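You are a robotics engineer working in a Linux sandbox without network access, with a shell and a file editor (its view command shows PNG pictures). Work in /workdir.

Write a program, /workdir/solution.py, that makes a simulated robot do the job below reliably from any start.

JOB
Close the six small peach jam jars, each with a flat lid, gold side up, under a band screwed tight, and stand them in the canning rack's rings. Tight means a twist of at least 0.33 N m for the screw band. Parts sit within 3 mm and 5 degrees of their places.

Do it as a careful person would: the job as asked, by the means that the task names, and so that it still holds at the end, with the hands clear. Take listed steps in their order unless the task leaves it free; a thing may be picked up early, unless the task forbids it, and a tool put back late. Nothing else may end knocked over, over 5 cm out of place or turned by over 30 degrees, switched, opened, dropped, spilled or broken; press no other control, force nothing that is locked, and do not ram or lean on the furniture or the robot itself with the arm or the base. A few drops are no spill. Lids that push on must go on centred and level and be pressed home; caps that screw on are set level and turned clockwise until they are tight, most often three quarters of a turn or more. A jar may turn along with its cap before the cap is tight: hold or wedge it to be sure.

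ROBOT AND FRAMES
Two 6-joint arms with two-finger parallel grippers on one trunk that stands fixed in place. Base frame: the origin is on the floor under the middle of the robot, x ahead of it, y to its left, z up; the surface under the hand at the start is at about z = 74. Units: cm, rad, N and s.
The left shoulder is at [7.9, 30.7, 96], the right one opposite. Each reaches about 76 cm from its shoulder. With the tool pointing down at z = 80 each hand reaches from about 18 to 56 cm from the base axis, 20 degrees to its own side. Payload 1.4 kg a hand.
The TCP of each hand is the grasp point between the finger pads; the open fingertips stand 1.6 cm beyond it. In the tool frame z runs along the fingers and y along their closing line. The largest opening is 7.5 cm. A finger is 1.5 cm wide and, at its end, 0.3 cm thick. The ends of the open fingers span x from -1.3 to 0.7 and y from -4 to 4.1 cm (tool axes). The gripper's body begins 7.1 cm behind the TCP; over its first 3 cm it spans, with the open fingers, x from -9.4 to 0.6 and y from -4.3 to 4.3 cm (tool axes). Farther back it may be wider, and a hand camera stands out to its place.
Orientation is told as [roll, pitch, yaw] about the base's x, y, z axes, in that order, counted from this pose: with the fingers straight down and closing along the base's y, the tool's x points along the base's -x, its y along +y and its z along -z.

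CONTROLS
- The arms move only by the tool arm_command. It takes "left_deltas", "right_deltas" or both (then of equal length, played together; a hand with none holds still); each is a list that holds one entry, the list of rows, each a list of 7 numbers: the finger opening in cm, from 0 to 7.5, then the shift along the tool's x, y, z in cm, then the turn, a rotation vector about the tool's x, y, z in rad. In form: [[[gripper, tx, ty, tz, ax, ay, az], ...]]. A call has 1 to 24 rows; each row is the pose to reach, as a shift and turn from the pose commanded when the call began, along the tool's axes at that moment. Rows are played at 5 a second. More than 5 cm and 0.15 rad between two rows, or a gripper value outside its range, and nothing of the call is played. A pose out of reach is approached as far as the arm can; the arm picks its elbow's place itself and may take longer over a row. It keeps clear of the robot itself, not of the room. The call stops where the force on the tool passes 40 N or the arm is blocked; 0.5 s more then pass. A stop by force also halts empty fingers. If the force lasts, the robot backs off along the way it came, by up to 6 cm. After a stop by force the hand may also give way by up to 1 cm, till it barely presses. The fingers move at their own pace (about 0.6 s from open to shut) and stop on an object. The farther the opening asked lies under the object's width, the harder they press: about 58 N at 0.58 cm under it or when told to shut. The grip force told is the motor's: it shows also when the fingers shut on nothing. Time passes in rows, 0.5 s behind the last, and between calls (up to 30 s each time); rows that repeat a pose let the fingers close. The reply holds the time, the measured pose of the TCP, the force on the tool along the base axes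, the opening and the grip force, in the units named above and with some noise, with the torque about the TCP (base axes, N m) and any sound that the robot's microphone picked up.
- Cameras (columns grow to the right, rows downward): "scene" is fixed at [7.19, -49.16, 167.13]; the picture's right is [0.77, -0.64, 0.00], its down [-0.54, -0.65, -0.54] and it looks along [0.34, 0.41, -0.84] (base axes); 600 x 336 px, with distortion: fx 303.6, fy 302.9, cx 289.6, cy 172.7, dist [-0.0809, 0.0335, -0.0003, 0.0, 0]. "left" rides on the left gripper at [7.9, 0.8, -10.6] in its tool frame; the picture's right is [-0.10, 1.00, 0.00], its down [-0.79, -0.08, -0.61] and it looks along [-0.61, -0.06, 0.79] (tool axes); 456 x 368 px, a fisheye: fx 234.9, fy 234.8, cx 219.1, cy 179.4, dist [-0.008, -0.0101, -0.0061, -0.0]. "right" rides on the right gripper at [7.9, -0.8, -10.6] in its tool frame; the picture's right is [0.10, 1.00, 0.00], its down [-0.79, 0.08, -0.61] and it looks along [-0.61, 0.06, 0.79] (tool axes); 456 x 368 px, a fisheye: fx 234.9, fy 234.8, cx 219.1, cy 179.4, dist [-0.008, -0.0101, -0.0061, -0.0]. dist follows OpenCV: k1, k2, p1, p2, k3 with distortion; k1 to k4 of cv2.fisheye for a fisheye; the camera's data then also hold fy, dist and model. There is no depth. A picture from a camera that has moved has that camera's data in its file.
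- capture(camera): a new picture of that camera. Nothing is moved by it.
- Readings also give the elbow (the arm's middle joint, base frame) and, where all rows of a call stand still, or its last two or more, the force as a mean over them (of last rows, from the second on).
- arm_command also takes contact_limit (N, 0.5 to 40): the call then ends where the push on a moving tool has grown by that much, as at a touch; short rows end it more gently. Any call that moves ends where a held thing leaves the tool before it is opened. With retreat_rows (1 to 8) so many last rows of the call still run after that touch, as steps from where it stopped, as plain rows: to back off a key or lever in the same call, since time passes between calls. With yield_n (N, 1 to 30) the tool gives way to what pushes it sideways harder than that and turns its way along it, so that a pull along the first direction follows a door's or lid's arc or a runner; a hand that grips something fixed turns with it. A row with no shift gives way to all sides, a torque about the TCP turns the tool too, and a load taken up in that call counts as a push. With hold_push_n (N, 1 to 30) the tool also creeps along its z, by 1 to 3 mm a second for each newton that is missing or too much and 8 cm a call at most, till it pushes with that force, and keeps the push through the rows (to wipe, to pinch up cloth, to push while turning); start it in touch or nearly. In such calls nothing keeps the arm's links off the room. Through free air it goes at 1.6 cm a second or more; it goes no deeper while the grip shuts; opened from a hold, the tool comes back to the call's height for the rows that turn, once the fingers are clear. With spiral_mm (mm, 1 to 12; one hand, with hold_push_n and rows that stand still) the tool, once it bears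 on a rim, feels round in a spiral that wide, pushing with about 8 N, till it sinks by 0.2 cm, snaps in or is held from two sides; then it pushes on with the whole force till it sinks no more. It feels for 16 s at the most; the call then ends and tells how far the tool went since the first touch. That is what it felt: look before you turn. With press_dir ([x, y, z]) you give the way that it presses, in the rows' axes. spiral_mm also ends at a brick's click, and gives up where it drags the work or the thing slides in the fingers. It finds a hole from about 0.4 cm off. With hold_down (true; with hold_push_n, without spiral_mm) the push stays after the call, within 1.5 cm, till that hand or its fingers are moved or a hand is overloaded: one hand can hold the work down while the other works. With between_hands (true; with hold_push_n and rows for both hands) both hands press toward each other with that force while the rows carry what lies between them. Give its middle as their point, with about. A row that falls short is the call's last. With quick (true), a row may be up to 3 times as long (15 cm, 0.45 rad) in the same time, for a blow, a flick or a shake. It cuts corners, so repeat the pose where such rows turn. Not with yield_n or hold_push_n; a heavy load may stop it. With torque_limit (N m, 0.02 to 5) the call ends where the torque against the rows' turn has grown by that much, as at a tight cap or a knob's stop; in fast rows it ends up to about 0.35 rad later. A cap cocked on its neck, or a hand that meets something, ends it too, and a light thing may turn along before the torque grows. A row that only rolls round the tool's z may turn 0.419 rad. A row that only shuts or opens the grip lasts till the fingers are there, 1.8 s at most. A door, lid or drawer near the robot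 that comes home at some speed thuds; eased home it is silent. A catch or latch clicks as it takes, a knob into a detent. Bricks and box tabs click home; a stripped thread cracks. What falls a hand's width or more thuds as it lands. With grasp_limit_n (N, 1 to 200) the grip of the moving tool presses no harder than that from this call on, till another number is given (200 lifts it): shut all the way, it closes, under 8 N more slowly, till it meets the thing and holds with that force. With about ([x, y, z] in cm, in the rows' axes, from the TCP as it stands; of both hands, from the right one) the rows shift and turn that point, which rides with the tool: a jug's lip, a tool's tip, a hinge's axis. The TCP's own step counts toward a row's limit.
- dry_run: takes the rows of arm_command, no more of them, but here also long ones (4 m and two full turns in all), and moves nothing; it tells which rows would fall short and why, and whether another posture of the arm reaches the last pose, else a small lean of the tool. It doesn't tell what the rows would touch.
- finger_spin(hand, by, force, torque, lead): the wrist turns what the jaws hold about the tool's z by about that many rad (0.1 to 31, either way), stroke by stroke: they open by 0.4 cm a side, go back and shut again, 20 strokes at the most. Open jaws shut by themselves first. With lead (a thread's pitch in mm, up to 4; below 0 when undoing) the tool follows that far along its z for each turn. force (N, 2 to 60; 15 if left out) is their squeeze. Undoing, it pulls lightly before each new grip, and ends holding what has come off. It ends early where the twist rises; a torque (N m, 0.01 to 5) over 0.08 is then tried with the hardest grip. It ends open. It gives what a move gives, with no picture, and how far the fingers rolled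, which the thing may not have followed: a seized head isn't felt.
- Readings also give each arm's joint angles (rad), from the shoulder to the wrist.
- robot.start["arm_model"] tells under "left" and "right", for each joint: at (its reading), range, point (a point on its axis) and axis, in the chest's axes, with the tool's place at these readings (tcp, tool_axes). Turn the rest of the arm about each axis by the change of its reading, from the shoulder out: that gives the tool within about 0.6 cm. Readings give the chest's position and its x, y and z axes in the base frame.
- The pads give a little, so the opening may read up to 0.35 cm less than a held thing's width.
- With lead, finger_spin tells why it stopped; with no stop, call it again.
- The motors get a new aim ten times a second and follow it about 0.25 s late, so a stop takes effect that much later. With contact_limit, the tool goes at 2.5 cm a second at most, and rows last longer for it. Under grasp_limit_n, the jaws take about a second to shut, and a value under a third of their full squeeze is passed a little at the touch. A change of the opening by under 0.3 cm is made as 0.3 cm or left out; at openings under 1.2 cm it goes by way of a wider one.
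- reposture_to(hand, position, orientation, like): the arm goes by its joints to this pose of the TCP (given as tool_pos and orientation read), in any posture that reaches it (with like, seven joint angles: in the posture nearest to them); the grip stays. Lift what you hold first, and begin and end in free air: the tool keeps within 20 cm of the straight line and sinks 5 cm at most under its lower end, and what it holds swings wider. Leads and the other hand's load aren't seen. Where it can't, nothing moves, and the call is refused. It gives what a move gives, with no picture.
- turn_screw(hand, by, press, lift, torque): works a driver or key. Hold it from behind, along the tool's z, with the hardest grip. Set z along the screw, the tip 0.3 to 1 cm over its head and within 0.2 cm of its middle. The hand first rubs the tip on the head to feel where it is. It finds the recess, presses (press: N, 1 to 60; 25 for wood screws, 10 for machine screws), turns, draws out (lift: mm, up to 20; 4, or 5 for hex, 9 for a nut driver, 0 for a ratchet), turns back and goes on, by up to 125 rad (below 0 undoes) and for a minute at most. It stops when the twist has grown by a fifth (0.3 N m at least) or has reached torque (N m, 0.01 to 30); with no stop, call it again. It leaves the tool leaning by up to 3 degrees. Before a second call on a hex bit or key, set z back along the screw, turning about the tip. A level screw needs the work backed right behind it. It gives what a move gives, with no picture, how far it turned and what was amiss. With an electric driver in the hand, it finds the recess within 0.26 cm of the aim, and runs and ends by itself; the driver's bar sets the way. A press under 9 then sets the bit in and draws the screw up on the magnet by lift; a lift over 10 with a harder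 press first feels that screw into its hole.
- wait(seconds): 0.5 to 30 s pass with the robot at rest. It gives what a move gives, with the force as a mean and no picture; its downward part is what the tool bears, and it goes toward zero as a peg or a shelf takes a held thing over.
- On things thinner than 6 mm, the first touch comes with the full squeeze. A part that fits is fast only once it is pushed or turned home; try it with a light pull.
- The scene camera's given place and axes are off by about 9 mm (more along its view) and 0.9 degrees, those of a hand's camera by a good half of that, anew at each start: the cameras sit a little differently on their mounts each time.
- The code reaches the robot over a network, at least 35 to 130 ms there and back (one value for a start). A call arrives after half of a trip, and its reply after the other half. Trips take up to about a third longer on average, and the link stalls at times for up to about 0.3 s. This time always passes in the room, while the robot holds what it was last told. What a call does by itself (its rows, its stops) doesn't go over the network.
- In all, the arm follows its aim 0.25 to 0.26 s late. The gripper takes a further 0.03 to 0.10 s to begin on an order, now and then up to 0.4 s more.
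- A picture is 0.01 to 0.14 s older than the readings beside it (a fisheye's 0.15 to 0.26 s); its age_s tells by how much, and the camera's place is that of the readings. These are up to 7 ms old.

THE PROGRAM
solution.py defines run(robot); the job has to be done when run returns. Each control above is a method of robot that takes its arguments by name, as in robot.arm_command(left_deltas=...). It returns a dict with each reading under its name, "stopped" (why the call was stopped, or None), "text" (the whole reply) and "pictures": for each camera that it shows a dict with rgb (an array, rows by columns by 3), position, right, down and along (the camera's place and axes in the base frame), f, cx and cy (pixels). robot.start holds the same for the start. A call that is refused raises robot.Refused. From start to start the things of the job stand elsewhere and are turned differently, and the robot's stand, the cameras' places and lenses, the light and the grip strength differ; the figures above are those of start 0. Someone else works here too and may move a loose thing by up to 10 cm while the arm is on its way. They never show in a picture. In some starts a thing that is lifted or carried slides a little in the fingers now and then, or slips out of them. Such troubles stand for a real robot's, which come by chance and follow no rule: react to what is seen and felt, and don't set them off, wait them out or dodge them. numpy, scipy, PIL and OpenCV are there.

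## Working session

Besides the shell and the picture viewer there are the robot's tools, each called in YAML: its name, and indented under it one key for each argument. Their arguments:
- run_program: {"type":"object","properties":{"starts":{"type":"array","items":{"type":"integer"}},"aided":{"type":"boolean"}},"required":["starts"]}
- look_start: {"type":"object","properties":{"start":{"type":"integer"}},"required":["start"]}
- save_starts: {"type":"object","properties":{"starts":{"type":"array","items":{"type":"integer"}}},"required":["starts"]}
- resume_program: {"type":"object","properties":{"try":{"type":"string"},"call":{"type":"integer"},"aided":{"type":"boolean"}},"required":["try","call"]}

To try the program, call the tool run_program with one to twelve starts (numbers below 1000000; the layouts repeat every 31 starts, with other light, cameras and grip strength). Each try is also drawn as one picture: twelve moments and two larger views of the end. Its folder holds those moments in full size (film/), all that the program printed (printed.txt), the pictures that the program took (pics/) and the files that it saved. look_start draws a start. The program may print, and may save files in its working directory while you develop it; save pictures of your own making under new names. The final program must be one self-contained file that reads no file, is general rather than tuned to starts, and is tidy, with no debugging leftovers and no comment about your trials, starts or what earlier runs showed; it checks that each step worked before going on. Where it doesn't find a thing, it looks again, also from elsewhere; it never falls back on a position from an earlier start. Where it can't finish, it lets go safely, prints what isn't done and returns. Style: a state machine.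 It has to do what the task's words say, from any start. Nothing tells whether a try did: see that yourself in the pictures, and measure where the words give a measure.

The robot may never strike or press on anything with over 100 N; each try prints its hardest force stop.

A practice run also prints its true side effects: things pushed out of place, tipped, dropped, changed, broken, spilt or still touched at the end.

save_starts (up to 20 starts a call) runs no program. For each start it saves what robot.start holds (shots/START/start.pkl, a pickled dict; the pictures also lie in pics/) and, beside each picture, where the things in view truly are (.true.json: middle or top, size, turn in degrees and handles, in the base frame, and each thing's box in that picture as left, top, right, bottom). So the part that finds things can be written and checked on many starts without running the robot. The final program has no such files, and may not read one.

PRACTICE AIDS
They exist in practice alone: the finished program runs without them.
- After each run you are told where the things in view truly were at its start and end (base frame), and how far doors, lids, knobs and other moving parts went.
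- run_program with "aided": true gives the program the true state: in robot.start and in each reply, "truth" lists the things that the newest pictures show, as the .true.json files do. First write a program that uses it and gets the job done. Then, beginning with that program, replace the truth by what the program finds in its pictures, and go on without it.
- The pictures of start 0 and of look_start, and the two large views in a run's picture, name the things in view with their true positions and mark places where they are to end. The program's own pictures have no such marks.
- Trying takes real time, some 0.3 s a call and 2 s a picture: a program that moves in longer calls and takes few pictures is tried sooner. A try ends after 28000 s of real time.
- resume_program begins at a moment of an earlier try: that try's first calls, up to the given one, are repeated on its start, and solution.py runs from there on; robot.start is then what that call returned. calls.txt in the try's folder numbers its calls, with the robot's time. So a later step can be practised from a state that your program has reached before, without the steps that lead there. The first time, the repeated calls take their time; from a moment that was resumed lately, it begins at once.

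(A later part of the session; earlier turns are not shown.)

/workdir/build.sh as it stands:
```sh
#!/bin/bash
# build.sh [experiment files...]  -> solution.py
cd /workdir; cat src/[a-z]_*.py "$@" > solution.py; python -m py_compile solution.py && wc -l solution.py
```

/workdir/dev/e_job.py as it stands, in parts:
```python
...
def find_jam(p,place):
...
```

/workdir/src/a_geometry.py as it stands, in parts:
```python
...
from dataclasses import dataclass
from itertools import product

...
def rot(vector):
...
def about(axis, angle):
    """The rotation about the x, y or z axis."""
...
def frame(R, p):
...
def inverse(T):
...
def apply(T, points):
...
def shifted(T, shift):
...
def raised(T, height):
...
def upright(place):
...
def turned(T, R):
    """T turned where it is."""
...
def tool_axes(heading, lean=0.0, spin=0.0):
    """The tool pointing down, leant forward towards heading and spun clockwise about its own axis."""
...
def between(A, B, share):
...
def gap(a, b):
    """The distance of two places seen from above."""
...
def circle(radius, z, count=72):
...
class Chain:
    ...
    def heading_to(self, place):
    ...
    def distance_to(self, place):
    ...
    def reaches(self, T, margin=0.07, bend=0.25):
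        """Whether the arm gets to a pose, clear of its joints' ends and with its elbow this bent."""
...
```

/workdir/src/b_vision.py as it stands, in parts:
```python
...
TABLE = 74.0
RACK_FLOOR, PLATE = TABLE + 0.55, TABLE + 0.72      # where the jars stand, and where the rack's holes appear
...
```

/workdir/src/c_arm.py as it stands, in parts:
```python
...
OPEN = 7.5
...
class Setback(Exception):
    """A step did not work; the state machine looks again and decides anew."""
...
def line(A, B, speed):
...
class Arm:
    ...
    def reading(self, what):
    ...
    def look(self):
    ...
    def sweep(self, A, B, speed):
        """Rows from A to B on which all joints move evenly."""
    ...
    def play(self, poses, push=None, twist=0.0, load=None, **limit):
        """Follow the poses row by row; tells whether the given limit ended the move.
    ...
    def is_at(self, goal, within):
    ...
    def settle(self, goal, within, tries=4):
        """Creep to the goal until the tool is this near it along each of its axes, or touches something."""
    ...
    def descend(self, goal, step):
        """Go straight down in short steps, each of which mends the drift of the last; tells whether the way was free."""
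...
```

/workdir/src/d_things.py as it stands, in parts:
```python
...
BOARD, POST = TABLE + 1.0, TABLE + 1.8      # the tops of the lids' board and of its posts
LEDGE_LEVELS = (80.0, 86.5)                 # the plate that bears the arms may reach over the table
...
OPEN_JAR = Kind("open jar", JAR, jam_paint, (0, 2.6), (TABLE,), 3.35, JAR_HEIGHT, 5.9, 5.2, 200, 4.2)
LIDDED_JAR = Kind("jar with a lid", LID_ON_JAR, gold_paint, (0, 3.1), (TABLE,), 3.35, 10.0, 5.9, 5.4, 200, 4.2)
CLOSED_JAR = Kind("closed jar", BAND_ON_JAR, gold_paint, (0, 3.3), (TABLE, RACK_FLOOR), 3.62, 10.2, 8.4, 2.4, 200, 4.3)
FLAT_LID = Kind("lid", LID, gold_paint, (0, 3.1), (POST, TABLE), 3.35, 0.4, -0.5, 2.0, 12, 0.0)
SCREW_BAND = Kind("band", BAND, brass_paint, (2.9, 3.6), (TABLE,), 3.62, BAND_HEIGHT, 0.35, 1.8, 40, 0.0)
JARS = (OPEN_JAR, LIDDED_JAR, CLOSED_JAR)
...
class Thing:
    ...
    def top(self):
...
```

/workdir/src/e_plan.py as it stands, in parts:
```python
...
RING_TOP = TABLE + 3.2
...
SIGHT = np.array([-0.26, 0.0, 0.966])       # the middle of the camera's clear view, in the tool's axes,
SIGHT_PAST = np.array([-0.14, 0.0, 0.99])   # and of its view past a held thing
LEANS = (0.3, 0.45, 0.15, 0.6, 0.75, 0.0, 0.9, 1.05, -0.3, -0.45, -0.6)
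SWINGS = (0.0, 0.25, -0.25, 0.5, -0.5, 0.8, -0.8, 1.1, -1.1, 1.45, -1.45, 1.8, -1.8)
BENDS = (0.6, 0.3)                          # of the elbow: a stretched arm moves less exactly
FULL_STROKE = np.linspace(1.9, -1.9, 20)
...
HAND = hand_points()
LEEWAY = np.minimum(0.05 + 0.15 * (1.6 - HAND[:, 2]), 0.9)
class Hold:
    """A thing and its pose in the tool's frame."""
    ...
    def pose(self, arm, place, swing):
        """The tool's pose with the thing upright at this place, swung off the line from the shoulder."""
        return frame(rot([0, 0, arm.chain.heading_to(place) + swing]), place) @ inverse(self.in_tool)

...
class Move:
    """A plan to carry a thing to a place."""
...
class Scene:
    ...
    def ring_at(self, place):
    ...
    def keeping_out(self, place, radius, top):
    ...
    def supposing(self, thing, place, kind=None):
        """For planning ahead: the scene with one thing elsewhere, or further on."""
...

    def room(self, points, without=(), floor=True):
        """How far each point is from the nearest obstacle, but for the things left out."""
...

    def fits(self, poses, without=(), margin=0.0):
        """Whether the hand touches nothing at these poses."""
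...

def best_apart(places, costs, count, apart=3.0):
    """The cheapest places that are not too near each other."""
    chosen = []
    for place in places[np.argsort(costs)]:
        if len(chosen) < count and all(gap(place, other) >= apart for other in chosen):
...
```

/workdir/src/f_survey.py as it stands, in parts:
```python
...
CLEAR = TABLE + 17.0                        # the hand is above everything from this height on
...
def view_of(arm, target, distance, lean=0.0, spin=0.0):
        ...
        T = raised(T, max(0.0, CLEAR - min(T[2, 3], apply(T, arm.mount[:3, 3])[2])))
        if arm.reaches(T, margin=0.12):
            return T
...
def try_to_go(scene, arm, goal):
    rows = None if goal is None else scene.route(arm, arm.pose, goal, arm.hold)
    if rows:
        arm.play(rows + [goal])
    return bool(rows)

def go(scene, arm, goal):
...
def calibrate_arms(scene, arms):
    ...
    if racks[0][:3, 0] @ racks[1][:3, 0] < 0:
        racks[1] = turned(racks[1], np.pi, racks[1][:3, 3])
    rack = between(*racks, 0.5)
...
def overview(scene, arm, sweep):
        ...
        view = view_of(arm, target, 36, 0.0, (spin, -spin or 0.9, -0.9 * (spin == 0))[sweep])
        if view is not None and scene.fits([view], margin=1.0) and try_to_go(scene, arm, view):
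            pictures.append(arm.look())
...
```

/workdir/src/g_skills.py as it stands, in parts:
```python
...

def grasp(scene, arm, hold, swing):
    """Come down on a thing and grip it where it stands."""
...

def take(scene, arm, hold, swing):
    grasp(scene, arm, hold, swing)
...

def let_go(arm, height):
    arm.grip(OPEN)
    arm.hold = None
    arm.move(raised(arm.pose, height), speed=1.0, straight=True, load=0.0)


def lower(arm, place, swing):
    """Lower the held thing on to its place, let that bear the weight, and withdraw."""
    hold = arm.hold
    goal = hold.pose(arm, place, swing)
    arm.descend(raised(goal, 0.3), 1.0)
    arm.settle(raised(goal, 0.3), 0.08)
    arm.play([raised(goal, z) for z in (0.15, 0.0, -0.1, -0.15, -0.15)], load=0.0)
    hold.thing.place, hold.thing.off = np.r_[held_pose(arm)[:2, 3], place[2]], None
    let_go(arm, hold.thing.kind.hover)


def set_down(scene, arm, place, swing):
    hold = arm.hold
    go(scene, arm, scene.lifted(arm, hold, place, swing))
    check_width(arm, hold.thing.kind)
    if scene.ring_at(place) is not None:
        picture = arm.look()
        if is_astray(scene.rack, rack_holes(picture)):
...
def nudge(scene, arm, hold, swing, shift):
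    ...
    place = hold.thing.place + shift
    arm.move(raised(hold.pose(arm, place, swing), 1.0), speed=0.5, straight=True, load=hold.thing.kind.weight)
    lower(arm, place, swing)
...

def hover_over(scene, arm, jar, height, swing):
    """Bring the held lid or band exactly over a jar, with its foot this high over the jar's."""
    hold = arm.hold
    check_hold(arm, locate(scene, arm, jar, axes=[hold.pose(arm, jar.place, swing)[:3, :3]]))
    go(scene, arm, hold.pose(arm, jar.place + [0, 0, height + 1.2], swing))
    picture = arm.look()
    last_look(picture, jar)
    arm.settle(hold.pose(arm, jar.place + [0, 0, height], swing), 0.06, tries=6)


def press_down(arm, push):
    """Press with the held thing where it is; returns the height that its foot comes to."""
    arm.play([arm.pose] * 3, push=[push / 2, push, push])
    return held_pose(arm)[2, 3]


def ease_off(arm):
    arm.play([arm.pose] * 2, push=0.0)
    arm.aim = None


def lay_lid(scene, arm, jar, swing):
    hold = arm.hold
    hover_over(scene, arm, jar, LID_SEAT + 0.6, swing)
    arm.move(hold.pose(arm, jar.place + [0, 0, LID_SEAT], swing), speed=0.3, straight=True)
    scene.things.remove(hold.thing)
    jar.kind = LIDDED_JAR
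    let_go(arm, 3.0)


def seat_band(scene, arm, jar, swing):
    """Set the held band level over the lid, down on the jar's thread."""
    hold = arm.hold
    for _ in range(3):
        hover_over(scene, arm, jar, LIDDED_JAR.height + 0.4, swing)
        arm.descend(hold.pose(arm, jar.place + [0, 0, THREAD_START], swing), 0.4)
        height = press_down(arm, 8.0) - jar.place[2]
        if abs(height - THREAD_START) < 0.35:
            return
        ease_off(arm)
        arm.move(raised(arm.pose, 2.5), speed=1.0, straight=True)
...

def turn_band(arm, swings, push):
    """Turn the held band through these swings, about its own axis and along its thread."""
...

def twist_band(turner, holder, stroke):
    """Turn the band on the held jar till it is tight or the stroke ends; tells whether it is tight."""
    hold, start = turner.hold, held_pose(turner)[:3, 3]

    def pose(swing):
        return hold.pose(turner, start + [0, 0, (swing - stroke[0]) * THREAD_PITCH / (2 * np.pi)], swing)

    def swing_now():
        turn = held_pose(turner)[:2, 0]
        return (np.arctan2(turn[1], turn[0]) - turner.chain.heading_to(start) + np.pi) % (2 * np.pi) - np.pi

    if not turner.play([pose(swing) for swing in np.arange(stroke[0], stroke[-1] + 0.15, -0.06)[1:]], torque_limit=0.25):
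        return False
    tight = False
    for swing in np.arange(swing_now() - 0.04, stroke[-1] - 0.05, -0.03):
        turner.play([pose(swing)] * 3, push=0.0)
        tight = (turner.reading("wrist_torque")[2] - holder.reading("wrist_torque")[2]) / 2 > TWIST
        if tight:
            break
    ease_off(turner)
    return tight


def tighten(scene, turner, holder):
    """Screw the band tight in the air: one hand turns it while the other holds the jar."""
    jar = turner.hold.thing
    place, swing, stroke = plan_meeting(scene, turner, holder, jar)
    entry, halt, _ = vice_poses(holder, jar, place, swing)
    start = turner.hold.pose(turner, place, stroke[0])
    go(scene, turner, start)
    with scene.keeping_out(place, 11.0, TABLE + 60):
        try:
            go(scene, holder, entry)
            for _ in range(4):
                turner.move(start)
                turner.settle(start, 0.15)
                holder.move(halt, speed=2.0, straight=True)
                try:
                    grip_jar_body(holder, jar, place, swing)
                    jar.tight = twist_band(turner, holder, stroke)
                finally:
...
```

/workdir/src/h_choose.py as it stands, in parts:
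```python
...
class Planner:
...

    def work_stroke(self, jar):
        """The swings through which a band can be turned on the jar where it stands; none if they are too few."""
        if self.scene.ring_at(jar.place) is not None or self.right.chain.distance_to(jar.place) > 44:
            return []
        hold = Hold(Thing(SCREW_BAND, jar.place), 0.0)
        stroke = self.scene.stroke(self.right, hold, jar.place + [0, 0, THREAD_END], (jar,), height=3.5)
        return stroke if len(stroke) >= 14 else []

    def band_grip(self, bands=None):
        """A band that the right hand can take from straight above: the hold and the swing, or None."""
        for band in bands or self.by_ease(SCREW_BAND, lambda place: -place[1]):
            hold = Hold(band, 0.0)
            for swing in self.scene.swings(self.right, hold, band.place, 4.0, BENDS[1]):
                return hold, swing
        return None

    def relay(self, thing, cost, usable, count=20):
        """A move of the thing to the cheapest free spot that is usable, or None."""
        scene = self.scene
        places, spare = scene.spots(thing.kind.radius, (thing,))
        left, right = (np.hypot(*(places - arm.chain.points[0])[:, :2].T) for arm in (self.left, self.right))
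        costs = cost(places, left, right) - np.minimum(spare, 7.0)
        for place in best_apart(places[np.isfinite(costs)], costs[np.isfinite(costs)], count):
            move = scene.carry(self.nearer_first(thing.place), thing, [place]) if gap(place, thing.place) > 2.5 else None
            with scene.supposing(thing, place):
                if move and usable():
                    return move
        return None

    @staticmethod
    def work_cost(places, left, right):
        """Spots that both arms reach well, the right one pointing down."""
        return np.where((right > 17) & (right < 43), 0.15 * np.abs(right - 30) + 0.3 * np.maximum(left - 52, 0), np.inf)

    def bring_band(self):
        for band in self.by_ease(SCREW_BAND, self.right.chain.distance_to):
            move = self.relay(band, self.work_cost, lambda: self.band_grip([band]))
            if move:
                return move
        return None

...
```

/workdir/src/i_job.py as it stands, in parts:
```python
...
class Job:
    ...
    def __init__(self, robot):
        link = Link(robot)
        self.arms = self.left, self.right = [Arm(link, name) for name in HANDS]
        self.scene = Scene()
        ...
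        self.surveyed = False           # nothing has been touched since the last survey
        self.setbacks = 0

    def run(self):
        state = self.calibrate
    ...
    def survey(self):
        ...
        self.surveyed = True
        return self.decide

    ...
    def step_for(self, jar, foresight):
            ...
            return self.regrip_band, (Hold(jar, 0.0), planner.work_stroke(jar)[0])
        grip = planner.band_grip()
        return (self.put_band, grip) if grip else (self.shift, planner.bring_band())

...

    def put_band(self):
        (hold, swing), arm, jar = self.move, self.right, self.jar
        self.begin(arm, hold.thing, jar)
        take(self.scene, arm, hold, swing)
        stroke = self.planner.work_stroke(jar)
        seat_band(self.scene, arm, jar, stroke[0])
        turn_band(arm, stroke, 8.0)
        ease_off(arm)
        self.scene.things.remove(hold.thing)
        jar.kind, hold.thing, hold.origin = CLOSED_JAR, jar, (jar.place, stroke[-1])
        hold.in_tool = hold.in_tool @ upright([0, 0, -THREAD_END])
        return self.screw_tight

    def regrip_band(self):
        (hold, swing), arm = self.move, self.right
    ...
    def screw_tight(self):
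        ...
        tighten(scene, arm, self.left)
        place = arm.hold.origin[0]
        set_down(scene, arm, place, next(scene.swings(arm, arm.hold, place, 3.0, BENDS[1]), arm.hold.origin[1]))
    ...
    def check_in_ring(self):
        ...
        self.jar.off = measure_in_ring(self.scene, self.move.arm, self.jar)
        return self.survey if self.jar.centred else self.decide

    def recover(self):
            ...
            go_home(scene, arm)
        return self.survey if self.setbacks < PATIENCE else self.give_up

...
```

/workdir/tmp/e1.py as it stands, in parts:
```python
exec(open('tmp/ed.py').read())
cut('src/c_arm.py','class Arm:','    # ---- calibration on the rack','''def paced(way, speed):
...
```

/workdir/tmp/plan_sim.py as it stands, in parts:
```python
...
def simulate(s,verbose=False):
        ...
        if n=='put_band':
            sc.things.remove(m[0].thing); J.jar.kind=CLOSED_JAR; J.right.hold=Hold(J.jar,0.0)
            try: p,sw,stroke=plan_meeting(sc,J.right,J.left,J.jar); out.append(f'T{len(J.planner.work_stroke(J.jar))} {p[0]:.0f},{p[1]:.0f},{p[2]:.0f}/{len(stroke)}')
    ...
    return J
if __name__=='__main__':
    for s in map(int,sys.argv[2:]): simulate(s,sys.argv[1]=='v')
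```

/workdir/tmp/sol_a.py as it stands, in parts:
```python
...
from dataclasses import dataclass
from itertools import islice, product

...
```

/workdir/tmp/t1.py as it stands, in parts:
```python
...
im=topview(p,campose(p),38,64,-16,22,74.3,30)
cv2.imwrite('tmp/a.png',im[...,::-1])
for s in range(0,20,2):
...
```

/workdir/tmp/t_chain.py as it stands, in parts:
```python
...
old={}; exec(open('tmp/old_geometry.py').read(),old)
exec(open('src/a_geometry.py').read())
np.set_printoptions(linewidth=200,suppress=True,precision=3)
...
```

```bash
cd /workdir; cat > tmp/e2.py <<'E'
exec(open('tmp/ed.py').read())
P='src/e_plan.py'
sub(P,'''SWINGS = (0.0, 0.25, -0.25, 0.5, -0.5, 0.8, -0.8, 1.1, -1.1, 1.45, -1.45, 1.8, -1.8)
BENDS = (0.6, 0.3)                          # of the elbow: a stretched arm moves less exactly''',
'''SWINGS = np.array([0.0, 0.25, -0.25, 0.5, -0.5, 0.8, -0.8, 1.1, -1.1, 1.45, -1.45, 1.8, -1.8])
BENDS = (0.55, 0.25)                        # of the elbow: a stretched arm moves less exactly''')
sub(P,'frame(rot([0, 0, arm.chain.heading_to(place) + swing]), place)','frame(about("z", arm.chain.heading_to(place) + swing), place)')
cut(P,'    def room(self, points','def best_apart','''    def room(self, points, without=None, floor=True):
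        """How far each point is from the nearest obstacle, but for the thing left out."""
        x, y, z = np.moveaxis(points, -1, 0).copy()
        along, across, _ = np.moveaxis(np.abs(apply(inverse(self.rack), points)), -1, 0)
        rack = np.minimum(np.maximum(along - 14.2, across - 9.2), np.maximum(along - 17, across - 4))
        room = np.minimum.reduce([
            np.maximum(rack, z - RING_TOP),
            np.maximum(x - self.ledge, np.abs(z - np.mean(LEDGE_LEVELS)) - np.ptp(LEDGE_LEVELS) / 2),
            np.maximum(np.interp(y, *self.back()) + 0.4 * (z - TABLE) - x, np.abs(y - self.rack[1, 3]) - 38),
            z - TABLE + (0 if floor else 99)])
        columns = [(thing.place, thing.kind.radius, thing.top[2]) for thing in self.things if thing is not without]
        columns += [(post, 6.3, BOARD) for post in self.posts] + [((6, side), 6.0, 101.0) for side in (-30, 30)]
        low, high = np.array([[x.min(), y.min(), z.min()], [x.max(), y.max(), z.max()]]) + [[-3], [3]]
        for (u, v, *_), radius, top in columns + self.barriers:
            if low[2] < top and low[0] - radius < u < high[0] + radius and low[1] - radius < v < high[1] + radius:
                room = np.minimum(room, np.maximum(np.sqrt((x - u) ** 2 + (y - v) ** 2) - radius, z - top))
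        return room

    def back(self):
        """For each y, the x up to which the table is free: the card stands behind the rack and the things."""
        ys = np.arange(-60.0, 80.0, 2.0)
        marks = np.array([self.rack[:3, 3], *self.footholds, *self.posts])
        behind_things = np.where(np.abs(ys[:, None] - marks[:, 1]) < 11, marks[:, 0] + 6.0, 0).max(axis=1)
        return ys, np.maximum(behind_things, self.rack[0, 3] + np.abs(self.rack[0, :2]) @ [16.0, 9.2] + 5.5)

    def allows(self, arm, poses, without=None, margin=0.0, bend=BENDS[1]):
        """For each run of poses: whether the arm reaches them all and the hand touches nothing there."""
        good = arm.chain.reaches(poses, bend=bend).all(axis=-1)
        if good.any():
            points = apply(poses[good].reshape(-1, 4, 4), HAND)
            good[good] = (self.room(points, without) >= LEEWAY + margin).reshape(good.sum(), -1).all(axis=1)
        return good

    def swings(self, arm, hold, place, bend=BENDS[1]):
        """The swings at which the hand can come down to hold a thing at this place, and lift it."""
        heights = np.linspace(0, max(self.lift(place), hold.thing.kind.hover) + 0.8, 3)
        poses = np.stack([raised(hold.pose(arm, place, SWINGS), height) for height in heights], axis=1)
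        return list(SWINGS[self.allows(arm, poses, hold.thing, bend=bend)])

    def stroke(self, arm, hold, place, without, height=0.0):
        """The longest clockwise run of swings through which the hand can turn what it holds at this place."""
        poses = hold.pose(arm, place, FULL_STROKE)
        good = self.allows(arm, np.stack([poses, raised(poses, height)], axis=1), without)
        runs = np.split(np.arange(len(good)), np.flatnonzero(~good))
        return max((list(FULL_STROKE[run[good[run]]]) for run in runs), key=len)

    def lifted(self, arm, hold, place, swing):
        """The pose at which a thing is just clear of its place, and of the ledge."""
        forward = max(0.0, self.ledge + hold.thing.kind.radius + 1.8 - place[0])
        return shifted(hold.pose(arm, place, swing), [forward, 0.0, self.lift(place)])

    def lift(self, place):
        return 2.5 if self.ring_at(place) is None else RING_TOP + 1.3 - RACK_FLOOR

    def route(self, arm, start, goal, hold=None):
        """The rows of the lowest free way from start to goal, or None."""
        chain, ends = arm.chain, np.array([start, goal])
        points, load = (HAND, None) if hold is None else (np.vstack([HAND, hold.points]), hold.thing)
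        heavy = load is not None and load.kind in JARS
        radii, least = chain.distance_to(ends[:, :3, 3]), self.room(apply(ends, points), load).min(axis=1)

        def over(T, level, limit):
            """T at this level, drawn in to this radius and leant forward as far as the reach demands."""
            out, radius = (T[:3, 3] - chain.shoulder) * [1, 1, 0], chain.distance_to(T[:3, 3])
            place = [*(chain.shoulder + out * np.clip(radius, 23, limit) / radius)[:2], level]
            leans = np.outer(np.arange(0.0, 0.35 if heavy else 0.8, 0.1), np.cross(out, Z) / radius)
            poses = frame(Rotation.from_rotvec(leans).as_matrix() @ T[:3, :3], place)
            return next(iter(poses[chain.reaches(poses, margin=0.02, bend=0.2)]), None)

        makeshift = None
        for rise, limit in [(None, 99), *product((0, 3, 6, 9, 12, 16), (99, 60, 52, 44, 36))]:
            if radii.max() < limit < 99:
                continue
            vias = [] if rise is None else [over(T, ends[:, 2, 3].max() + rise, limit) for T in ends]
            if any(V is None for V in vias):
                continue
            marks = [start, *(V for V, T in zip(vias, ends) if np.linalg.norm(V[:3, 3] - T[:3, 3]) > 0.5), goal]
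            rows = np.vstack([arm.sweep(A, B, 2.5 if heavy else 3.5) for A, B in zip(marks, marks[1:])])
            room = self.room(apply(rows, points), load).min(axis=1) + 0.15
            travelled = np.linalg.norm(rows[:, None, :3, 3] - ends[:, :3, 3], axis=-1)
            if np.all(room >= np.minimum((least + 0.15 * travelled).min(axis=1), 1.8)):
                return rows
            if makeshift is None and np.all(room >= min(least.min(), 1.8)):
                makeshift = rows
        return makeshift

    def viewpoints(self, arm, thing, distance, axes):
        """Free poses from which the camera sees the thing's top unhidden; those with the given axes first."""
        lean, swing = np.array(sorted(product(LEANS, SWINGS), key=lambda wish: abs(wish[0] - 0.1) + 0.4 * abs(wish[1]))).T
        R = np.repeat([*axes, *tool_axes(arm.chain.heading_to(thing.place) + swing, lean)], 2, axis=0)
        sights = np.outer(np.resize([distance, distance + 7], len(R)), SIGHT_PAST if arm.hold else SIGHT) + arm.mount[:3, 3]
        poses = frame(R, thing.top - np.einsum("nij,nj->ni", R, sights))
        for T in poses[arm.chain.reaches(poses)]:
            rays = np.linspace(thing.top + circle(2.5, 0, 6), apply(T, arm.mount[:3, 3]), 20)[3:]
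            if self.allows(arm, T[None, None], margin=1.2)[0] and self.room(rays, thing).min() > 0:
                yield T

    def spots(self, thing):
        """Free places on the table for a thing, with the room to spare round it."""
        low, high = np.min(self.footholds + self.posts, axis=0), np.max(self.footholds + self.posts, axis=0)
        low[0] = min(low[0], self.rack[0, 3] - np.abs(self.rack[0, :2]) @ [14.0, 9.2] + 3.0)
        xs, ys = np.arange(low[0] - 0.5, high[0], 1.0), np.arange(low[1], high[1], 1.0)
        places = np.stack(np.meshgrid(xs, ys, [TABLE]), -1).reshape(-1, 3)
        spare = np.minimum(self.room(places - 9 * Z, thing, floor=False), places[:, 0] - self.ledge) - thing.kind.radius
        return places[spare > 1.0], spare[spare > 1.0]

    def moves(self, arms, thing, places):
        """For each of these places in turn, the best move of the thing to it, if one of the arms can manage it."""
        holds = [Hold(thing, lean) for lean in LEANS]
        grips = [(bend, arm, hold, self.swings(arm, hold, thing.place, bend)) for bend, arm, hold in product(BENDS, arms, holds)]
        grips = [grip for grip in grips if grip[3]]
        for place in places if grips else ():
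            options = (Move(arm, hold, pick, place, drop) for bend, arm, hold, picks in grips
                       for drop, pick in product(self.swings(arm, hold, place, bend)[:2], picks[:2]))
            yield from islice(filter(self.has_route, islice(options, 12)), 1)

    def has_route(self, move):
        arm, hold = move.arm, move.hold
        ends = self.lifted(arm, hold, hold.thing.place, move.pick), self.lifted(arm, hold, move.place, move.drop)
        return self.route(arm, *ends, hold) is not None


''')
sub('src/a_geometry.py','from itertools import product','from itertools import islice, product')
cut(P,'    chosen = []\n    for place in places[np',None,'''    for _ in range(count):
        if not np.isfinite(costs).any():
            return
        place = places[np.argmin(costs)]
        costs = np.where(gap(places, place) < apart, np.inf, costs)
        yield place


''')
F='src/f_survey.py'
sub(F,'arm.reaches(T, margin=0.12)','arm.chain.reaches(T, margin=0.12)')
sub(F,'''    if rows:
        arm.play(rows + [goal])
    return bool(rows)''','''    if rows is not None:
        arm.play([*rows, goal])
    return rows is not None''')
sub(F,'racks[1] = turned(racks[1], np.pi, racks[1][:3, 3])','racks[1] = turned(racks[1], about("z", np.pi))')
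sub(F,'scene.fits([view], margin=1.0)','scene.allows(arm, view[None, None], margin=1.0)[0]')

cut('src/h_choose.py','    def work_stroke',None,'''    def work_stroke(self, jar):
        """The swings through which a band can be turned on the jar where it stands; none if they are too few."""
        if self.scene.ring_at(jar.place) is not None or self.right.chain.distance_to(jar.place) > 44:
            return []
        hold = Hold(Thing(SCREW_BAND, jar.place), 0.0)
        stroke = self.scene.stroke(self.right, hold, jar.place + THREAD_END * Z, jar, height=3.5)
        return stroke if len(stroke) >= 14 else []

    def band_onto(self, jar, bands=None):
        """A move of a band on to the jar, with the right hand pointing straight down, or None."""
        stroke = self.work_stroke(jar)
        for band in (bands or self.by_ease(SCREW_BAND, lambda place: -place[1])) if stroke else ():
            hold = Hold(band, 0.0)
            for pick in self.scene.swings(self.right, hold, band.place, BENDS[0])[:3]:
                move = Move(self.right, hold, pick, jar.place + LIDDED_JAR.height * Z, stroke[0])
                if self.scene.has_route(move):
                    return move
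        return None

    def relay(self, thing, cost, usable, wise=lambda: True, count=20):
        """A move of the thing to the cheapest free spot at which it is usable and wise to have it, or None."""
        scene = self.scene

        def holds_at(place, test):
            with scene.supposing(thing, place):
                return test()

        places, spare = scene.spots(thing)
        costs = cost(places, self.left.chain.distance_to(places), self.right.chain.distance_to(places)) - np.minimum(spare, 7.0)
        spots = best_apart(places, np.where(gap(places, thing.place) > 2.5, costs, np.inf), count)
        moves = scene.moves(self.nearer_first(thing.place), thing, (place for place in spots if holds_at(place, usable)))
        return next((move for move in moves if holds_at(move.place, wise)), None)

    @staticmethod
    def work_cost(places, left, right):
        """Spots that both arms reach well, the right one pointing down."""
        return np.where((right > 17) & (right < 43), 0.15 * np.abs(right - 30) + 0.3 * np.maximum(left - 52, 0), np.inf)

    def bring_band(self, jar):
        bands = self.by_ease(SCREW_BAND, self.right.chain.distance_to)
        return next(filter(None, (self.relay(band, self.work_cost, lambda: self.band_onto(jar, [band])) for band in bands)), None)

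    def bring_jar(self, jar, foresight):
        """A move of the jar to where it can be closed; with foresight, only to where nothing then blocks the rest."""
        def wise():
            with self.scene.supposing(jar, jar.place, CLOSED_JAR):
                return not foresight or self.to_ring(jar) and (self.band_onto(jar) or self.bring_band(jar))

        return self.relay(jar, self.work_cost, lambda: self.work_stroke(jar), wise)

    def bring_out(self, thing):
        """A move of an awkwardly placed thing into the open, towards the middle."""
        def cost(places, left, right):
            cramped = np.maximum(self.scene.ledge + 12 - places[:, 0], 0)
            return np.where(np.minimum(left, right) < 55, 0.2 * np.maximum(left, right) + cramped, np.inf)

        return self.relay(thing, cost, lambda: True, count=60)

    def lid_onto(self, jar):
        for lid in self.by_ease(FLAT_LID, self.right.chain.distance_to):
            for move in self.scene.moves(self.nearer_first(lid.place), lid, [jar.place + LID_SEAT * Z]):
                return move
        return None

    def to_ring(self, jar):
        """A move of the jar into its ring or else a free one: the far ones first, since the hand comes in low."""
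        scene = self.scene
        own = scene.ring_at(jar.place)
        free = [ring for ring in scene.rings if all(gap(ring, other.place) > 6.0 for other in scene.things if other is not jar)]
        for ring in [own] if own is not None else sorted(free, key=lambda ring: -self.left.chain.distance_to(ring)):
            for move in scene.moves(self.nearer_first(ring), jar, [ring]):
                return move
        return None


''')
E
python tmp/e2.py
cat > tmp/e3.py <<'E'
exec(open('tmp/ed.py').read())
G='src/g_skills.py'
cut(G,'def grasp(','def take(','''def reach_round(arm, goal):
    """Lower the open hand round a thing; a fingertip that lands on its rim is set further out."""
    for _ in range(5):
        if arm.descend(goal, 1.8):
            arm.settle(goal, [0.2, 0.15, 0.12])
        if not arm.touches or arm.pose[2, 3] < goal[2, 3] + 0.25:
            return
        lever = 100 * (goal[:3, 0] @ arm.reading("wrist_torque")) / min(goal[:3, 2] @ arm.force, -1.0)
        if abs(lever) < 2.0:
            break
        goal = shifted(goal, goal[:3, 1] * ((arm.pose - goal)[:3, 3] @ goal[:3, 1] + 0.14 * np.sign(lever)))
        above = raised(goal, arm.pose[2, 3] - goal[2, 3] + 0.6)
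        arm.move(above)
        arm.settle(above, [0.2, 0.05, 0.3])
    raise Setback(f"the {arm.name} hand has met something")


def grasp(scene, arm, hold, swing):
    """Come down on a thing and grip it where it stands."""
    thing, kind = hold.thing, hold.thing.kind
    locate(scene, arm, thing, axes=[hold.pose(arm, thing.place, swing)[:3, :3]])
    hover = raised(hold.pose(arm, thing.place, swing), kind.hover)
    go(scene, arm, hover)
    arm.settle(hover, [0.3, 0.15, 0.3])
    shift, across = last_look(arm.look(), thing) - thing.place, hover[:3, 1]
    sideways = across * (shift @ across)
    thing.place = thing.place + sideways + (0.0 if kind in JARS else 0.5) * (shift - sideways)
    goal = hold.pose(arm, thing.place, swing)
    arm.settle(raised(goal, kind.hover), [0.3, 0.05, 0.4])
    reach_round(arm, goal)
    arm.grip(0.0, kind.squeeze)
    check_width(arm, kind)
    hold.in_tool[:3, 3] = apply(inverse(arm.pose), thing.place) * [1, 0, 1]
    hold.origin = thing.place, swing
    arm.hold = hold


def lift(scene, arm):
    hold = arm.hold
    arm.move(scene.lifted(arm, hold, *hold.origin), load=hold.thing.kind.weight)
    check_width(arm, hold.thing.kind)


''')
cut(G,'def let_go(','def set_down(','''def let_go(arm, height):
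    arm.grip(OPEN)
    arm.hold = None
    arm.move(raised(arm.pose, height), load=0.0)


def lower(arm, place, swing):
    """Lower the held thing on to its place, let that bear the weight, and withdraw."""
    hold = arm.hold
    goal = hold.pose(arm, place, swing)
    if arm.descend(raised(goal, 0.3), 1.0):
        arm.settle(raised(goal, 0.3), 0.08, tries=6)
    if arm.touches:
        early = arm.pose[2, 3] - goal[2, 3]
        if early > 1.5:
            raise Setback(f"something is in the way of the {hold.thing.kind.name}")
        goal = raised(goal, max(early - 0.2, 0.0))
    arm.play(raised(goal, [0.15, 0.0, -0.1, -0.15, -0.15]), load=0.0)
    hold.thing.place, hold.thing.off = np.r_[held_pose(arm)[:2, 3], place[2]], None
    let_go(arm, hold.thing.kind.hover)


''')
sub(G,'speed=0.5, straight=True, load=','speed=0.5, load=')
cut(G,'def hover_over(','def turn_band(','''def hover_over(scene, arm, jar, height, swing):
    """Bring the held lid or band exactly over a jar, with its foot this high over the jar's."""
    hold = arm.hold
    check_hold(arm, locate(scene, arm, jar, axes=[hold.pose(arm, jar.place, swing)[:3, :3]]))
    go(scene, arm, hold.pose(arm, jar.place + (height + 1.0) * Z, swing))
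    arm.settle(hold.pose(arm, jar.place + height * Z, swing), [0.08, 0.05, 0.15], tries=6)


def press_down(arm, push):
    """Press with the held thing where it is; returns the height that its foot comes to."""
    arm.play([arm.pose] * 3, push=np.array([0.5, 1.0, 1.0]) * push)
    return held_pose(arm)[2, 3]


def ease_off(arm):
    arm.play([arm.pose] * 2, push=0.0)
    arm.aim = None


def lay_lid(scene, arm, jar, swing):
    """Lay the held lid on the jar's rim, once it is felt to rest there."""
    hold = arm.hold
    hover_over(scene, arm, jar, LID_SEAT + 1.0, swing)
    seen = find_jam(arm.look(), jar.place)
    if seen is not None and gap(seen, jar.place) > 0.7:
        raise Setback("the jar has moved")
    arm.descend(hold.pose(arm, jar.place + LID_SEAT * Z, swing), 0.5)
    height = (held_pose(arm)[2, 3] if arm.touches else press_down(arm, 5.0)) - jar.place[2]
    ease_off(arm)
    if not -0.4 < height - LID_SEAT < 0.9:
        raise Setback("the lid finds no jar under it")
    scene.things.remove(hold.thing)
    jar.kind = LIDDED_JAR
    let_go(arm, 3.0)


def seat_band(scene, arm, jar, swing):
    """Set the held band level over the lid, down on the jar's thread."""
    hold = arm.hold
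    for _ in range(3):
        hover_over(scene, arm, jar, LIDDED_JAR.height + 0.4, swing)
        arm.descend(hold.pose(arm, jar.place + THREAD_START * Z, swing), 0.4)
        height = press_down(arm, 8.0) - jar.place[2]
        if abs(height - THREAD_START) < 0.35:
            return
        ease_off(arm)
        arm.move(raised(arm.pose, 2.5))
    raise Setback("the band does not go over the lid")


''')
cut(G,'def turn_band(','def twist_band(','''def along_thread(arm, start, swings):
    """The poses that turn the held band through these swings, about its own axis and down its thread."""
    return raised(arm.hold.pose(arm, start, swings), (swings - swings[0]) * THREAD_PITCH / (2 * np.pi))


def turn_band(arm, stroke):
    """Turn the held band on to the thread of the standing jar, which is pressed on the table meanwhile."""
    swings = np.linspace(stroke[0], stroke[-1], int((stroke[0] - stroke[-1]) / 0.12) + 2)
    poses = along_thread(arm, held_pose(arm)[:3, 3], swings)
    arm.play([*poses[1:], poses[-1]], push=8.0, twist=0.05)
    ease_off(arm)


def vice_poses(arm, jar, place, swing):
    """The poses by which a level hand comes to a jar in the air: its entry, its halt and its grip."""
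    grip = Hold(jar, VICE_LEAN, VICE_TIP).pose(arm, place, swing)
    back = -grip[..., :3, 2]
    entry = shifted(Hold(jar, VICE_LEAN - 0.25, VICE_TIP).pose(arm, place, swing), 15.0 * back + 2.0 * Z)
    return np.stack([entry, shifted(grip, 5.5 * back), grip], axis=-3)


def plan_meeting(scene, turner, holder, jar):
    """Where one hand can hold the jar by its band in the air and the other by its body."""
    places = np.array(list(product(np.arange(22.0, 49.0, 2.0), np.arange(-46.0, -6.0, 2.0), TABLE + np.array([12, 14, 16.5]))))
    swings = np.array([0.0, 0.15, -0.15, 0.3, -0.3])
    costs = (gap(places, jar.place) / 4 + np.abs(holder.chain.distance_to(places) - 62) + 2 * places[:, 2]
             + np.abs(turner.chain.distance_to(places) - 28))
    for place in places[np.argsort(costs)]:
        good = scene.allows(holder, vice_poses(holder, jar, place, swings), jar, margin=1.0)
        stroke = scene.stroke(turner, turner.hold, place, jar) if good.any() else []
        if len(stroke) >= 16:
            return place, swings[good][0], stroke
    raise Setback("the hands find no place to meet")


def grip_jar_body(holder, jar, place, swing):
    """Close the level hand, from its halt, round the jar that the other hand holds out."""
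    holder.settle(vice_poses(holder, jar, place, swing)[1], [0.25, 0.12, 0.3])
    place = find_jam(holder.look(), place)
    if place is None:
        raise Setback("the jar does not hang from its band")
    _, halt, grip = vice_poses(holder, jar, place, swing)
    holder.settle(halt, [0.25, 0.08, 0.3])
    for share in (0.35, 0.7, 1.0):
        holder.play(line(holder.pose, between(halt, grip, share), 0.8))
        if holder.touches:
            raise Setback(f"the {holder.name} hand has met something")
    holder.settle(grip, [0.2, 0.15, 0.2])
    holder.grip(0.0)
    check_width(holder, OPEN_JAR)


''')
cut(G,'def twist_band(',None,'''def twist_band(turner, holder, stroke):
    """Turn the band on the held jar till it is tight or the stroke ends; tells whether it is tight."""
    poses = along_thread(turner, held_pose(turner)[:3, 3], np.arange(stroke[0], stroke[-1] - 0.05, -0.03))
    if not turner.play(poses[2:-6:2], torque_limit=0.25):
        return False
    tight = False
    for pose in poses[np.argmin(np.linalg.norm(poses[:, :3, :3] - turner.pose[:3, :3], axis=(1, 2))) + 1:]:
        turner.play([pose] * 3, push=0.0)
        tight = (turner.reading("wrist_torque")[2] - holder.reading("wrist_torque")[2]) / 2 > TWIST
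        if tight:
            break
    ease_off(turner)
    return tight


def tighten(scene, turner, holder):
    """Screw the band tight in the air: one hand turns it while the other holds the jar."""
    jar = turner.hold.thing
    place, swing, stroke = plan_meeting(scene, turner, holder, jar)
    entry, halt, _ = vice_poses(holder, jar, place, swing)
    start = turner.hold.pose(turner, place, stroke[0])
    with scene.keeping_out(place, 11.0, TABLE + 60):
        can_meet = scene.route(holder, holder.pose, entry) is not None
    if not can_meet:
        raise Setback("the hands find no way to meet")
    for _ in range(4):
        go(scene, turner, start)
        turner.settle(start, 0.15)
        if not holder.is_at(entry, 2.0):
            with scene.keeping_out(place, 11.0, TABLE + 60):
                go(scene, holder, entry)
        holder.move(halt, speed=2.0)
        try:
            grip_jar_body(holder, jar, place, swing)
            jar.tight = twist_band(turner, holder, stroke)
        finally:
            holder.grip(OPEN)
            holder.move(halt)
            holder.move(entry, speed=2.0)
        if jar.tight:
            break
    with scene.keeping_out(place, 11.0, TABLE + 60):
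        go_home(scene, holder)
    if not jar.tight:
        raise Setback("the band does not get tight")


def put_back(scene, arm, skip=0):
    """Set the held thing down where it was taken, or else on a free spot near there."""
    hold, (origin, _) = arm.hold, arm.hold.origin
    places, spare = scene.spots(hold.thing)
    for place in [origin, *best_apart(places, gap(places, origin) - 2 * np.minimum(spare, 4.0), 40)][skip:]:
        for swing in scene.swings(arm, hold, place)[:3]:
            if scene.route(arm, arm.pose, scene.lifted(arm, hold, place, swing), hold) is not None:
                return set_down(scene, arm, place, swing)
    raise Setback(f"there is no place for the {hold.thing.kind.name}")


''')
sub(G,'''    with scene.keeping_out(place, 11.0, TABLE + 60):
        can_meet = scene.route(holder, holder.pose, entry) is not None
    if not can_meet:
        raise Setback("the hands find no way to meet")
''','')
sub(G,'if not holder.is_at(entry, 2.0):','if is_home(holder):')
J='src/i_job.py'
sub(J,'for name in HANDS]','for name in ("left", "right")]')
sub(J,'''        grip = planner.band_grip()
        return (self.put_band, grip) if grip else (self.shift, planner.bring_band())''','''        move = planner.band_onto(jar)
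        return (self.put_band, move) if move else (self.shift, planner.bring_band(jar))''')
cut(J,'    def put_band(self):','    def regrip_band','''    def put_band(self):
        hold, arm, jar = self.move.hold, self.right, self.jar
        self.begin(arm, hold.thing, jar)
        stroke = self.planner.work_stroke(jar)
        take(self.scene, arm, hold, self.move.pick)
        seat_band(self.scene, arm, jar, stroke[0])
        self.scene.things.remove(hold.thing)
        jar.kind, hold.thing, hold.origin = CLOSED_JAR, jar, (jar.place, stroke[-1])
        turn_band(arm, stroke)
        hold.in_tool = hold.in_tool @ upright((jar.place[2] - held_pose(arm)[2, 3]) * Z)
        return self.screw_tight

''')
cut(J,'        place = arm.hold.origin[0]','        return self.decide','        put_back(scene, arm)\n')
sub(J,'return self.survey if self.jar.centred else self.decide','return self.decide')
cut(J,'        scene = self.scene\n        for arm in self.arms:\n            arm.aim','        return self.survey if self.setb','''        scene = self.scene
        self.recoveries += 1
        for arm in self.arms:
            arm.aim = None
            if arm.hold is not None and arm.width > 5.5:
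                if arm.touches or scene.room(apply(arm.pose, arm.hold.points), arm.hold.thing).min() < 1.0:
                    arm.move(raised(arm.pose, 2.0), load=arm.hold.thing.kind.weight)
                put_back(scene, arm, skip=self.recoveries - 1)
            elif not is_home(arm):
                let_go(arm, 0.0)
                while scene.room(apply(arm.pose, HAND)).min() < 1.5 and arm.pose[2, 3] < CLEAR - 3:
                    arm.move(raised(arm.pose, 2.0))
            go_home(scene, arm)
        self.recoveries = 0
''')
sub(J,'        self.setbacks = 0\n','        self.setbacks = 0\n        self.recoveries = 0             # tries at the present recovery\n')
E
python tmp/e3.py; ./build.sh; sed -i 's/sc.things.remove(m\[0\].thing)/sc.things.remove(m.hold.thing)/' tmp/plan_sim.py; time python tmp/plan_sim.py q 0 1 2 3 5 8 10 12 19
```

```text
1857 solution.py
0 True 1s FINISH 27
1 True 1s FINISH 28
2 True 1s FINISH 29
3 True 1s FINISH 28
5 True 1s FINISH 28
8 True 1s FINISH 28
10 True 1s FINISH 28
12 True 1s FINISH 27
19 True 3s FINISH 28
real	0m11.465s
user	0m11.357s
sys	0m0.156s
```

```bash
cd /workdir
time timeout 500 python tmp/plan_sim.py v 6 14 13
```

```text
6 True 2s 
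  J l0.30 20,24/0.25>23,-1/0.5 | L r0.30/0 | T14 34,-26,86/20 | R l0.30/0.5/0 | 
  J l0.30 25,38/-0.5>27,-10/0 | L r0.30/0 | T20 34,-26,86/20 | R l0.30/0/0 | 
  J l0.30 41,43/0>27,-11/0 | L r0.30/0 | B l0.30 23,9/0>25,3/0.8 | T20 34,-26,86/20 | R l0.30/0/0 | 
  J l0.30 36,53/0>27,-11/0 | L r0.30/0 | B l0.30 22,53/-0.25>25,6/-0.25 | T20 34,-26,86/20 | R l0.30/0/0 | 
  J l0.30 35,67/0>27,-11/0 | L r0.30/0 | B l0.75 52,46/0>28,-24/-0.8 | T20 34,-26,86/20 | R l0.30/0/0 | 
  J l0.60 58,60/0>27,-17/0 | L r0.30/0 | B l0.30 19,68/-1.1>29,-7/1.1 | T20 34,-26,86/20 | R l0.30/0/0 | FINISH
14 True 30s 
  J l0.30 32,47/0>23,8/0.25 | L r0.30/0 | 
  J l0.30 48,44/0>21,-7/1.1 | L r0.30/0 | B r0.30 19,-22/-0.25>57,-29/1.8 | T14 34,-28,86/20 | R l0.30/0.8/0 | 
  J l0.30 38,59/0>21,-7/1.1 | L r0.30/0 | B r0.30 21,-31/0>57,-29/1.8 | T14 34,-28,86/20 | R l0.30/0.8/0 | 
  J l0.60 62,50/0>21,-7/-1.1 | L r0.30/0 | 
  J l0.90 33,71/0>23,-31/-0.5 | L r0.30/0.8 | B l0.90 21,70/1.45>36,48/-1.1 | 
  J r0.30 21,-7/-0.8>57,-28/0 | 
  J r0.30 57,-28/0>21,-7/-0.8 | B l0.30 22,35/0>53,46/1.8 | B l0.30 22,48/0>28,60/0 | 
  J r0.30 23,-31/0.8>57,-28/0 | 
  J r0.30 57,-28/0>23,-31/0.8 | 
  J l0.30 23,8/0.25>26,7/0 | 
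  J l0.45 48,66/0>52,1/0 | 
  J r0.45 52,1/0>48,-31/0 | L r0.30/0 | B r0.45 59,-8/0>54,-9/0 | 
  J r0.45 21,-7/1.8>52,1/0 | 
  J l0.45 52,1/0>21,-7/-1.8 | 
  J l0.90 23,-31/-0.5>52,1/1.1 | 
  J l0.90 52,1/1.1>23,-31/-0.5 | 
  J l0.30 26,7/0>23,8/0.25 | B l0.60 28,60/0>52,1/0.25 | B l0.30 36,48/0>28,48/0.25 | 
  J r0.30 48,-31/0>57,-28/0 | 
  J r0.30 57,-28/0>48,-31/0 | B l0.30 53,46/0>43,48/0 | B r0.30 54,-9/0>54,-12/0 | T20 34,-28,86/20 | R l0.90/-0.5/0 | 
  J r0.45 21,-7/1.8>54,-9/0 | 
  J r0.45 54,-9/0>21,-7/1.8 | 
  J l0.30 23,8/0.25>26,7/0 | B l0.75 28,48/0.5>54,-9/0 | B l0.30 43,48/0>28,48/0.25 | 
  J r0.30 48,-31/0>57,-28/0 | 
  J r0.30 57,-28/0>23,-31/0.8 | B r0.45 52,1/0>57,-29/0 | T20 34,-30,86/20 | R l0.90/-0.5/0 | GIVE_UP
13 False 18s 
  J l0.30 22,27/0>24,-4/0.8 | L r0.30/0 | T14 34,-26,86/20 | R l0.30/0.5/0 | 
  J l0.30 48,31/0>24,-4/0.8 | L r0.30/0 | B r0.30 26,-18/0>28,-38/0 | T14 34,-26,86/20 | R l0.30/0.5/0 | 
  J l0.30 46,47/0>24,-4/0.8 | L r0.30/0 | B r0.30 56,-17/0>28,-38/-0.8 | T14 34,-26,86/20 | R l0.30/0.5/0 | 
  J l0.30 57,42/0>24,-4/0.8 | L r0.30/0 | 
  J l0.30 34,56/0>24,-13/1.45 | L r0.30/0 | 
  J l1.05 54,61/0>28,-38/-0.25 | L r0.30/0 | 
  J l0.30 24,-13/1.45>43,30/0 | 
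  J l0.30 43,30/0>24,-13/1.45 | 
  J l0.30 24,-4/0.8>43,30/0 | 
  J l0.30 43,30/0>24,-4/0.8 | 
  J r1.05 28,-38/-1.1>43,30/0 | 
  J l1.05 43,30/0>24,-34/-0.8 | B l0.30 30,67/0>43,30/0 | B l0.30 31,38/0.5>30,30/1.1 | 
  J l1.05 24,-34/-0.8>31,44/0.8 | 
  J l1.05 31,44/0.8>24,-34/-0.8 | 
  J l0.30 24,-13/1.45>31,44/0 | 
  J l0.30 31,44/0>24,-13/1.45 | 
  J l0.30 24,-4/0.8>31,44/0 | 
  J l0.30 31,44/0>24,-4/0.8 | B l0.30 30,30/1.1>30,36/0.8 | B l0.30 43,30/0>46,31/0 | 
  J l1.05 24,-34/-0.8>36,27/0.5 | 
  J l1.05 36,27/0.5>24,-34/-0.8 | 
  J l0.30 24,-13/1.45>36,27/0 | 
  J l0.30 36,27/0>24,-13/1.45 | 
  J l0.30 24,-4/0.8>36,27/0 | 
  J l0.30 36,27/0>24,-4/0.8 | B l0.30 30,36/0.8>31,31/0.8 | B l0.30 46,31/0>45,34/0 | GIVE_UP
real	0m49.817s
user	0m49.871s
sys	0m0.097s
```

```bash
cd /workdir; cat > tmp/plot_lay.py <<'E'
exec(open('tmp/plan_sim.py').read().split("if __name__")[0])
def draw_scene(sc,s=4):
    im=np.full((75*s,140*s,3),255,np.uint8); px=lambda p:(int((78-p[1])*s),int((80-p[0])*s))
    g=np.stack(np.meshgrid(np.arange(80,5,-1/s),np.arange(78,-62,-1/s),[75.5],indexing='ij'),-1)[:,:,0]
    im[sc.room(g)<0]=200; g[...,2]=82; im[(sc.room(g)<0)&(g[...,0]<19)]=120; g[...,2]=74.5; im[(sc.room(g)<0)&(im[...,0]==255)]=(200,230,255)
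    for t in sc.things: cv2.circle(im,px(t.place),int(t.kind.radius*s),(0,0,255) if t.kind in JARS else (0,160,200) if t.kind is FLAT_LID else (200,0,0),2)
    for r in sc.rings: cv2.circle(im,px(r),int(3.9*s),(0,0,0),1)
    for r in(43,47): cv2.circle(im,px((6,-30)),r*s,(0,180,0),1)
    cv2.circle(im,px((6,30)),60*s,(180,0,180),1)
    return im
if __name__=='__main__':
    ims=[]
    for s in map(int,sys.argv[1:]):
        J,_=job_of(s); im=draw_scene(J.scene); cv2.putText(im,str(s),(5,20),0,.7,(0,0,0),2); ims.append(im)
    ims+=[0*ims[0]]*(len(ims)%2); cv2.imwrite('tmp/a.png',np.vstack([np.hstack(ims[i:i+2]) for i in range(0,len(ims),2)]))
E
python tmp/plot_lay.py 13 14 6 10; python - <<'E'
import pickle,numpy as np
for s in range(20):
    st=pickle.load(open(f'/workdir/shots/{s}/start.pkl','rb')); import json,glob
    T=json.load(open(glob.glob(f'/workdir/shots/{s}/pics/*scene.true.json')[0])); T=T['things'] if isinstance(T,dict) else T
    r=[t for t in T if 'rack' in t['name']][0]; print(s,r['centre'][:2],r['yaw'],'bands',[tuple(t['centre'][:2]) for t in T if 'band' in t['name']],'lid minx',min(t['centre'][0] for t in T if 'lid' in t['name']))
E
```

```text
0 [51.3, 3.7] -88.0 bands [(31.4, -6.5), (52.5, 40.7), (31.6, -17.4)] lid minx 42.4
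1 [55.3, 13.9] -92.0 bands [(35.5, -8.3), (35.9, 33.7), (38.0, 2.0)] lid minx 49.9
2 [44.7, 15.6] -7.0 bands [(33.2, -6.1), (30.2, 32.2), (31.2, -26.3)] lid minx 45.3
3 [48.8, 8.7] -90.0 bands [(31.5, 6.3), (33.2, 25.6), (31.7, -18.9)] lid minx 48.0
4 [52.5, 9.8] -93.0 bands [(31.2, -8.4), (31.2, 13.0), (38.0, -41.6)] lid minx 51.2
5 [48.6, 8.7] -89.0 bands [(30.5, -8.2), (32.0, 28.4), (30.5, -22.0)] lid minx 42.7
6 [42.0, 14.8] -86.0 bands [(23.7, 8.8), (52.5, 45.5), (28.4, -23.6)] lid minx 42.5
7 [38.5, 5.0] -90.0 bands [(22.9, -4.9), (22.2, 32.6), (21.3, -30.8)] lid minx 35.9
8 [44.8, 2.9] 179.0 bands [(39.1, -16.0), (36.2, 29.5), (38.6, -26.7)] lid minx 49.8
9 [50.4, 9.1] -91.0 bands [(28.0, -14.3), (33.3, 27.9), (33.0, 0.6)] lid minx 46.6
10 [43.4, 9.0] -1.0 bands [(27.4, -8.0), (33.3, 24.0), (48.2, -7.7)] lid minx 39.9
11 [43.4, 19.3] -93.0 bands [(26.6, 12.2), (26.3, 25.0), (22.6, -6.9)] lid minx 38.5
12 [48.3, -0.9] -89.0 bands [(29.9, -14.7), (29.7, 31.4), (34.6, -32.4)] lid minx 48.8
13 [33.8, 11.2] 178.0 bands [(53.2, -16.6), (29.4, 38.0), (23.8, -17.8)] lid minx 33.5
14 [40.6, 19.8] -89.0 bands [(19.5, -22.1), (23.2, 47.6), (59.2, -8.5)] lid minx 31.1
15 [49.8, 19.9] -94.0 bands [(32.6, -0.3), (30.4, 29.8), (37.1, -13.4)] lid minx 48.1
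16 [43.9, 4.8] -90.0 bands [(29.9, -17.4), (27.6, -4.0), (29.5, -28.3)] lid minx 43.4
17 [48.5, -0.9] -89.0 bands [(32.1, -11.8), (32.9, 1.8), (38.8, -26.6)] lid minx 50.5
18 [40.3, 13.6] -90.0 bands [(20.1, 1.8), (21.1, 35.4), (23.2, -16.3)] lid minx 33.1
19 [44.1, -2.1] 179.0 bands [(36.8, -19.4), (34.1, 16.5), (35.8, -38.5)] lid minx 55.5
```

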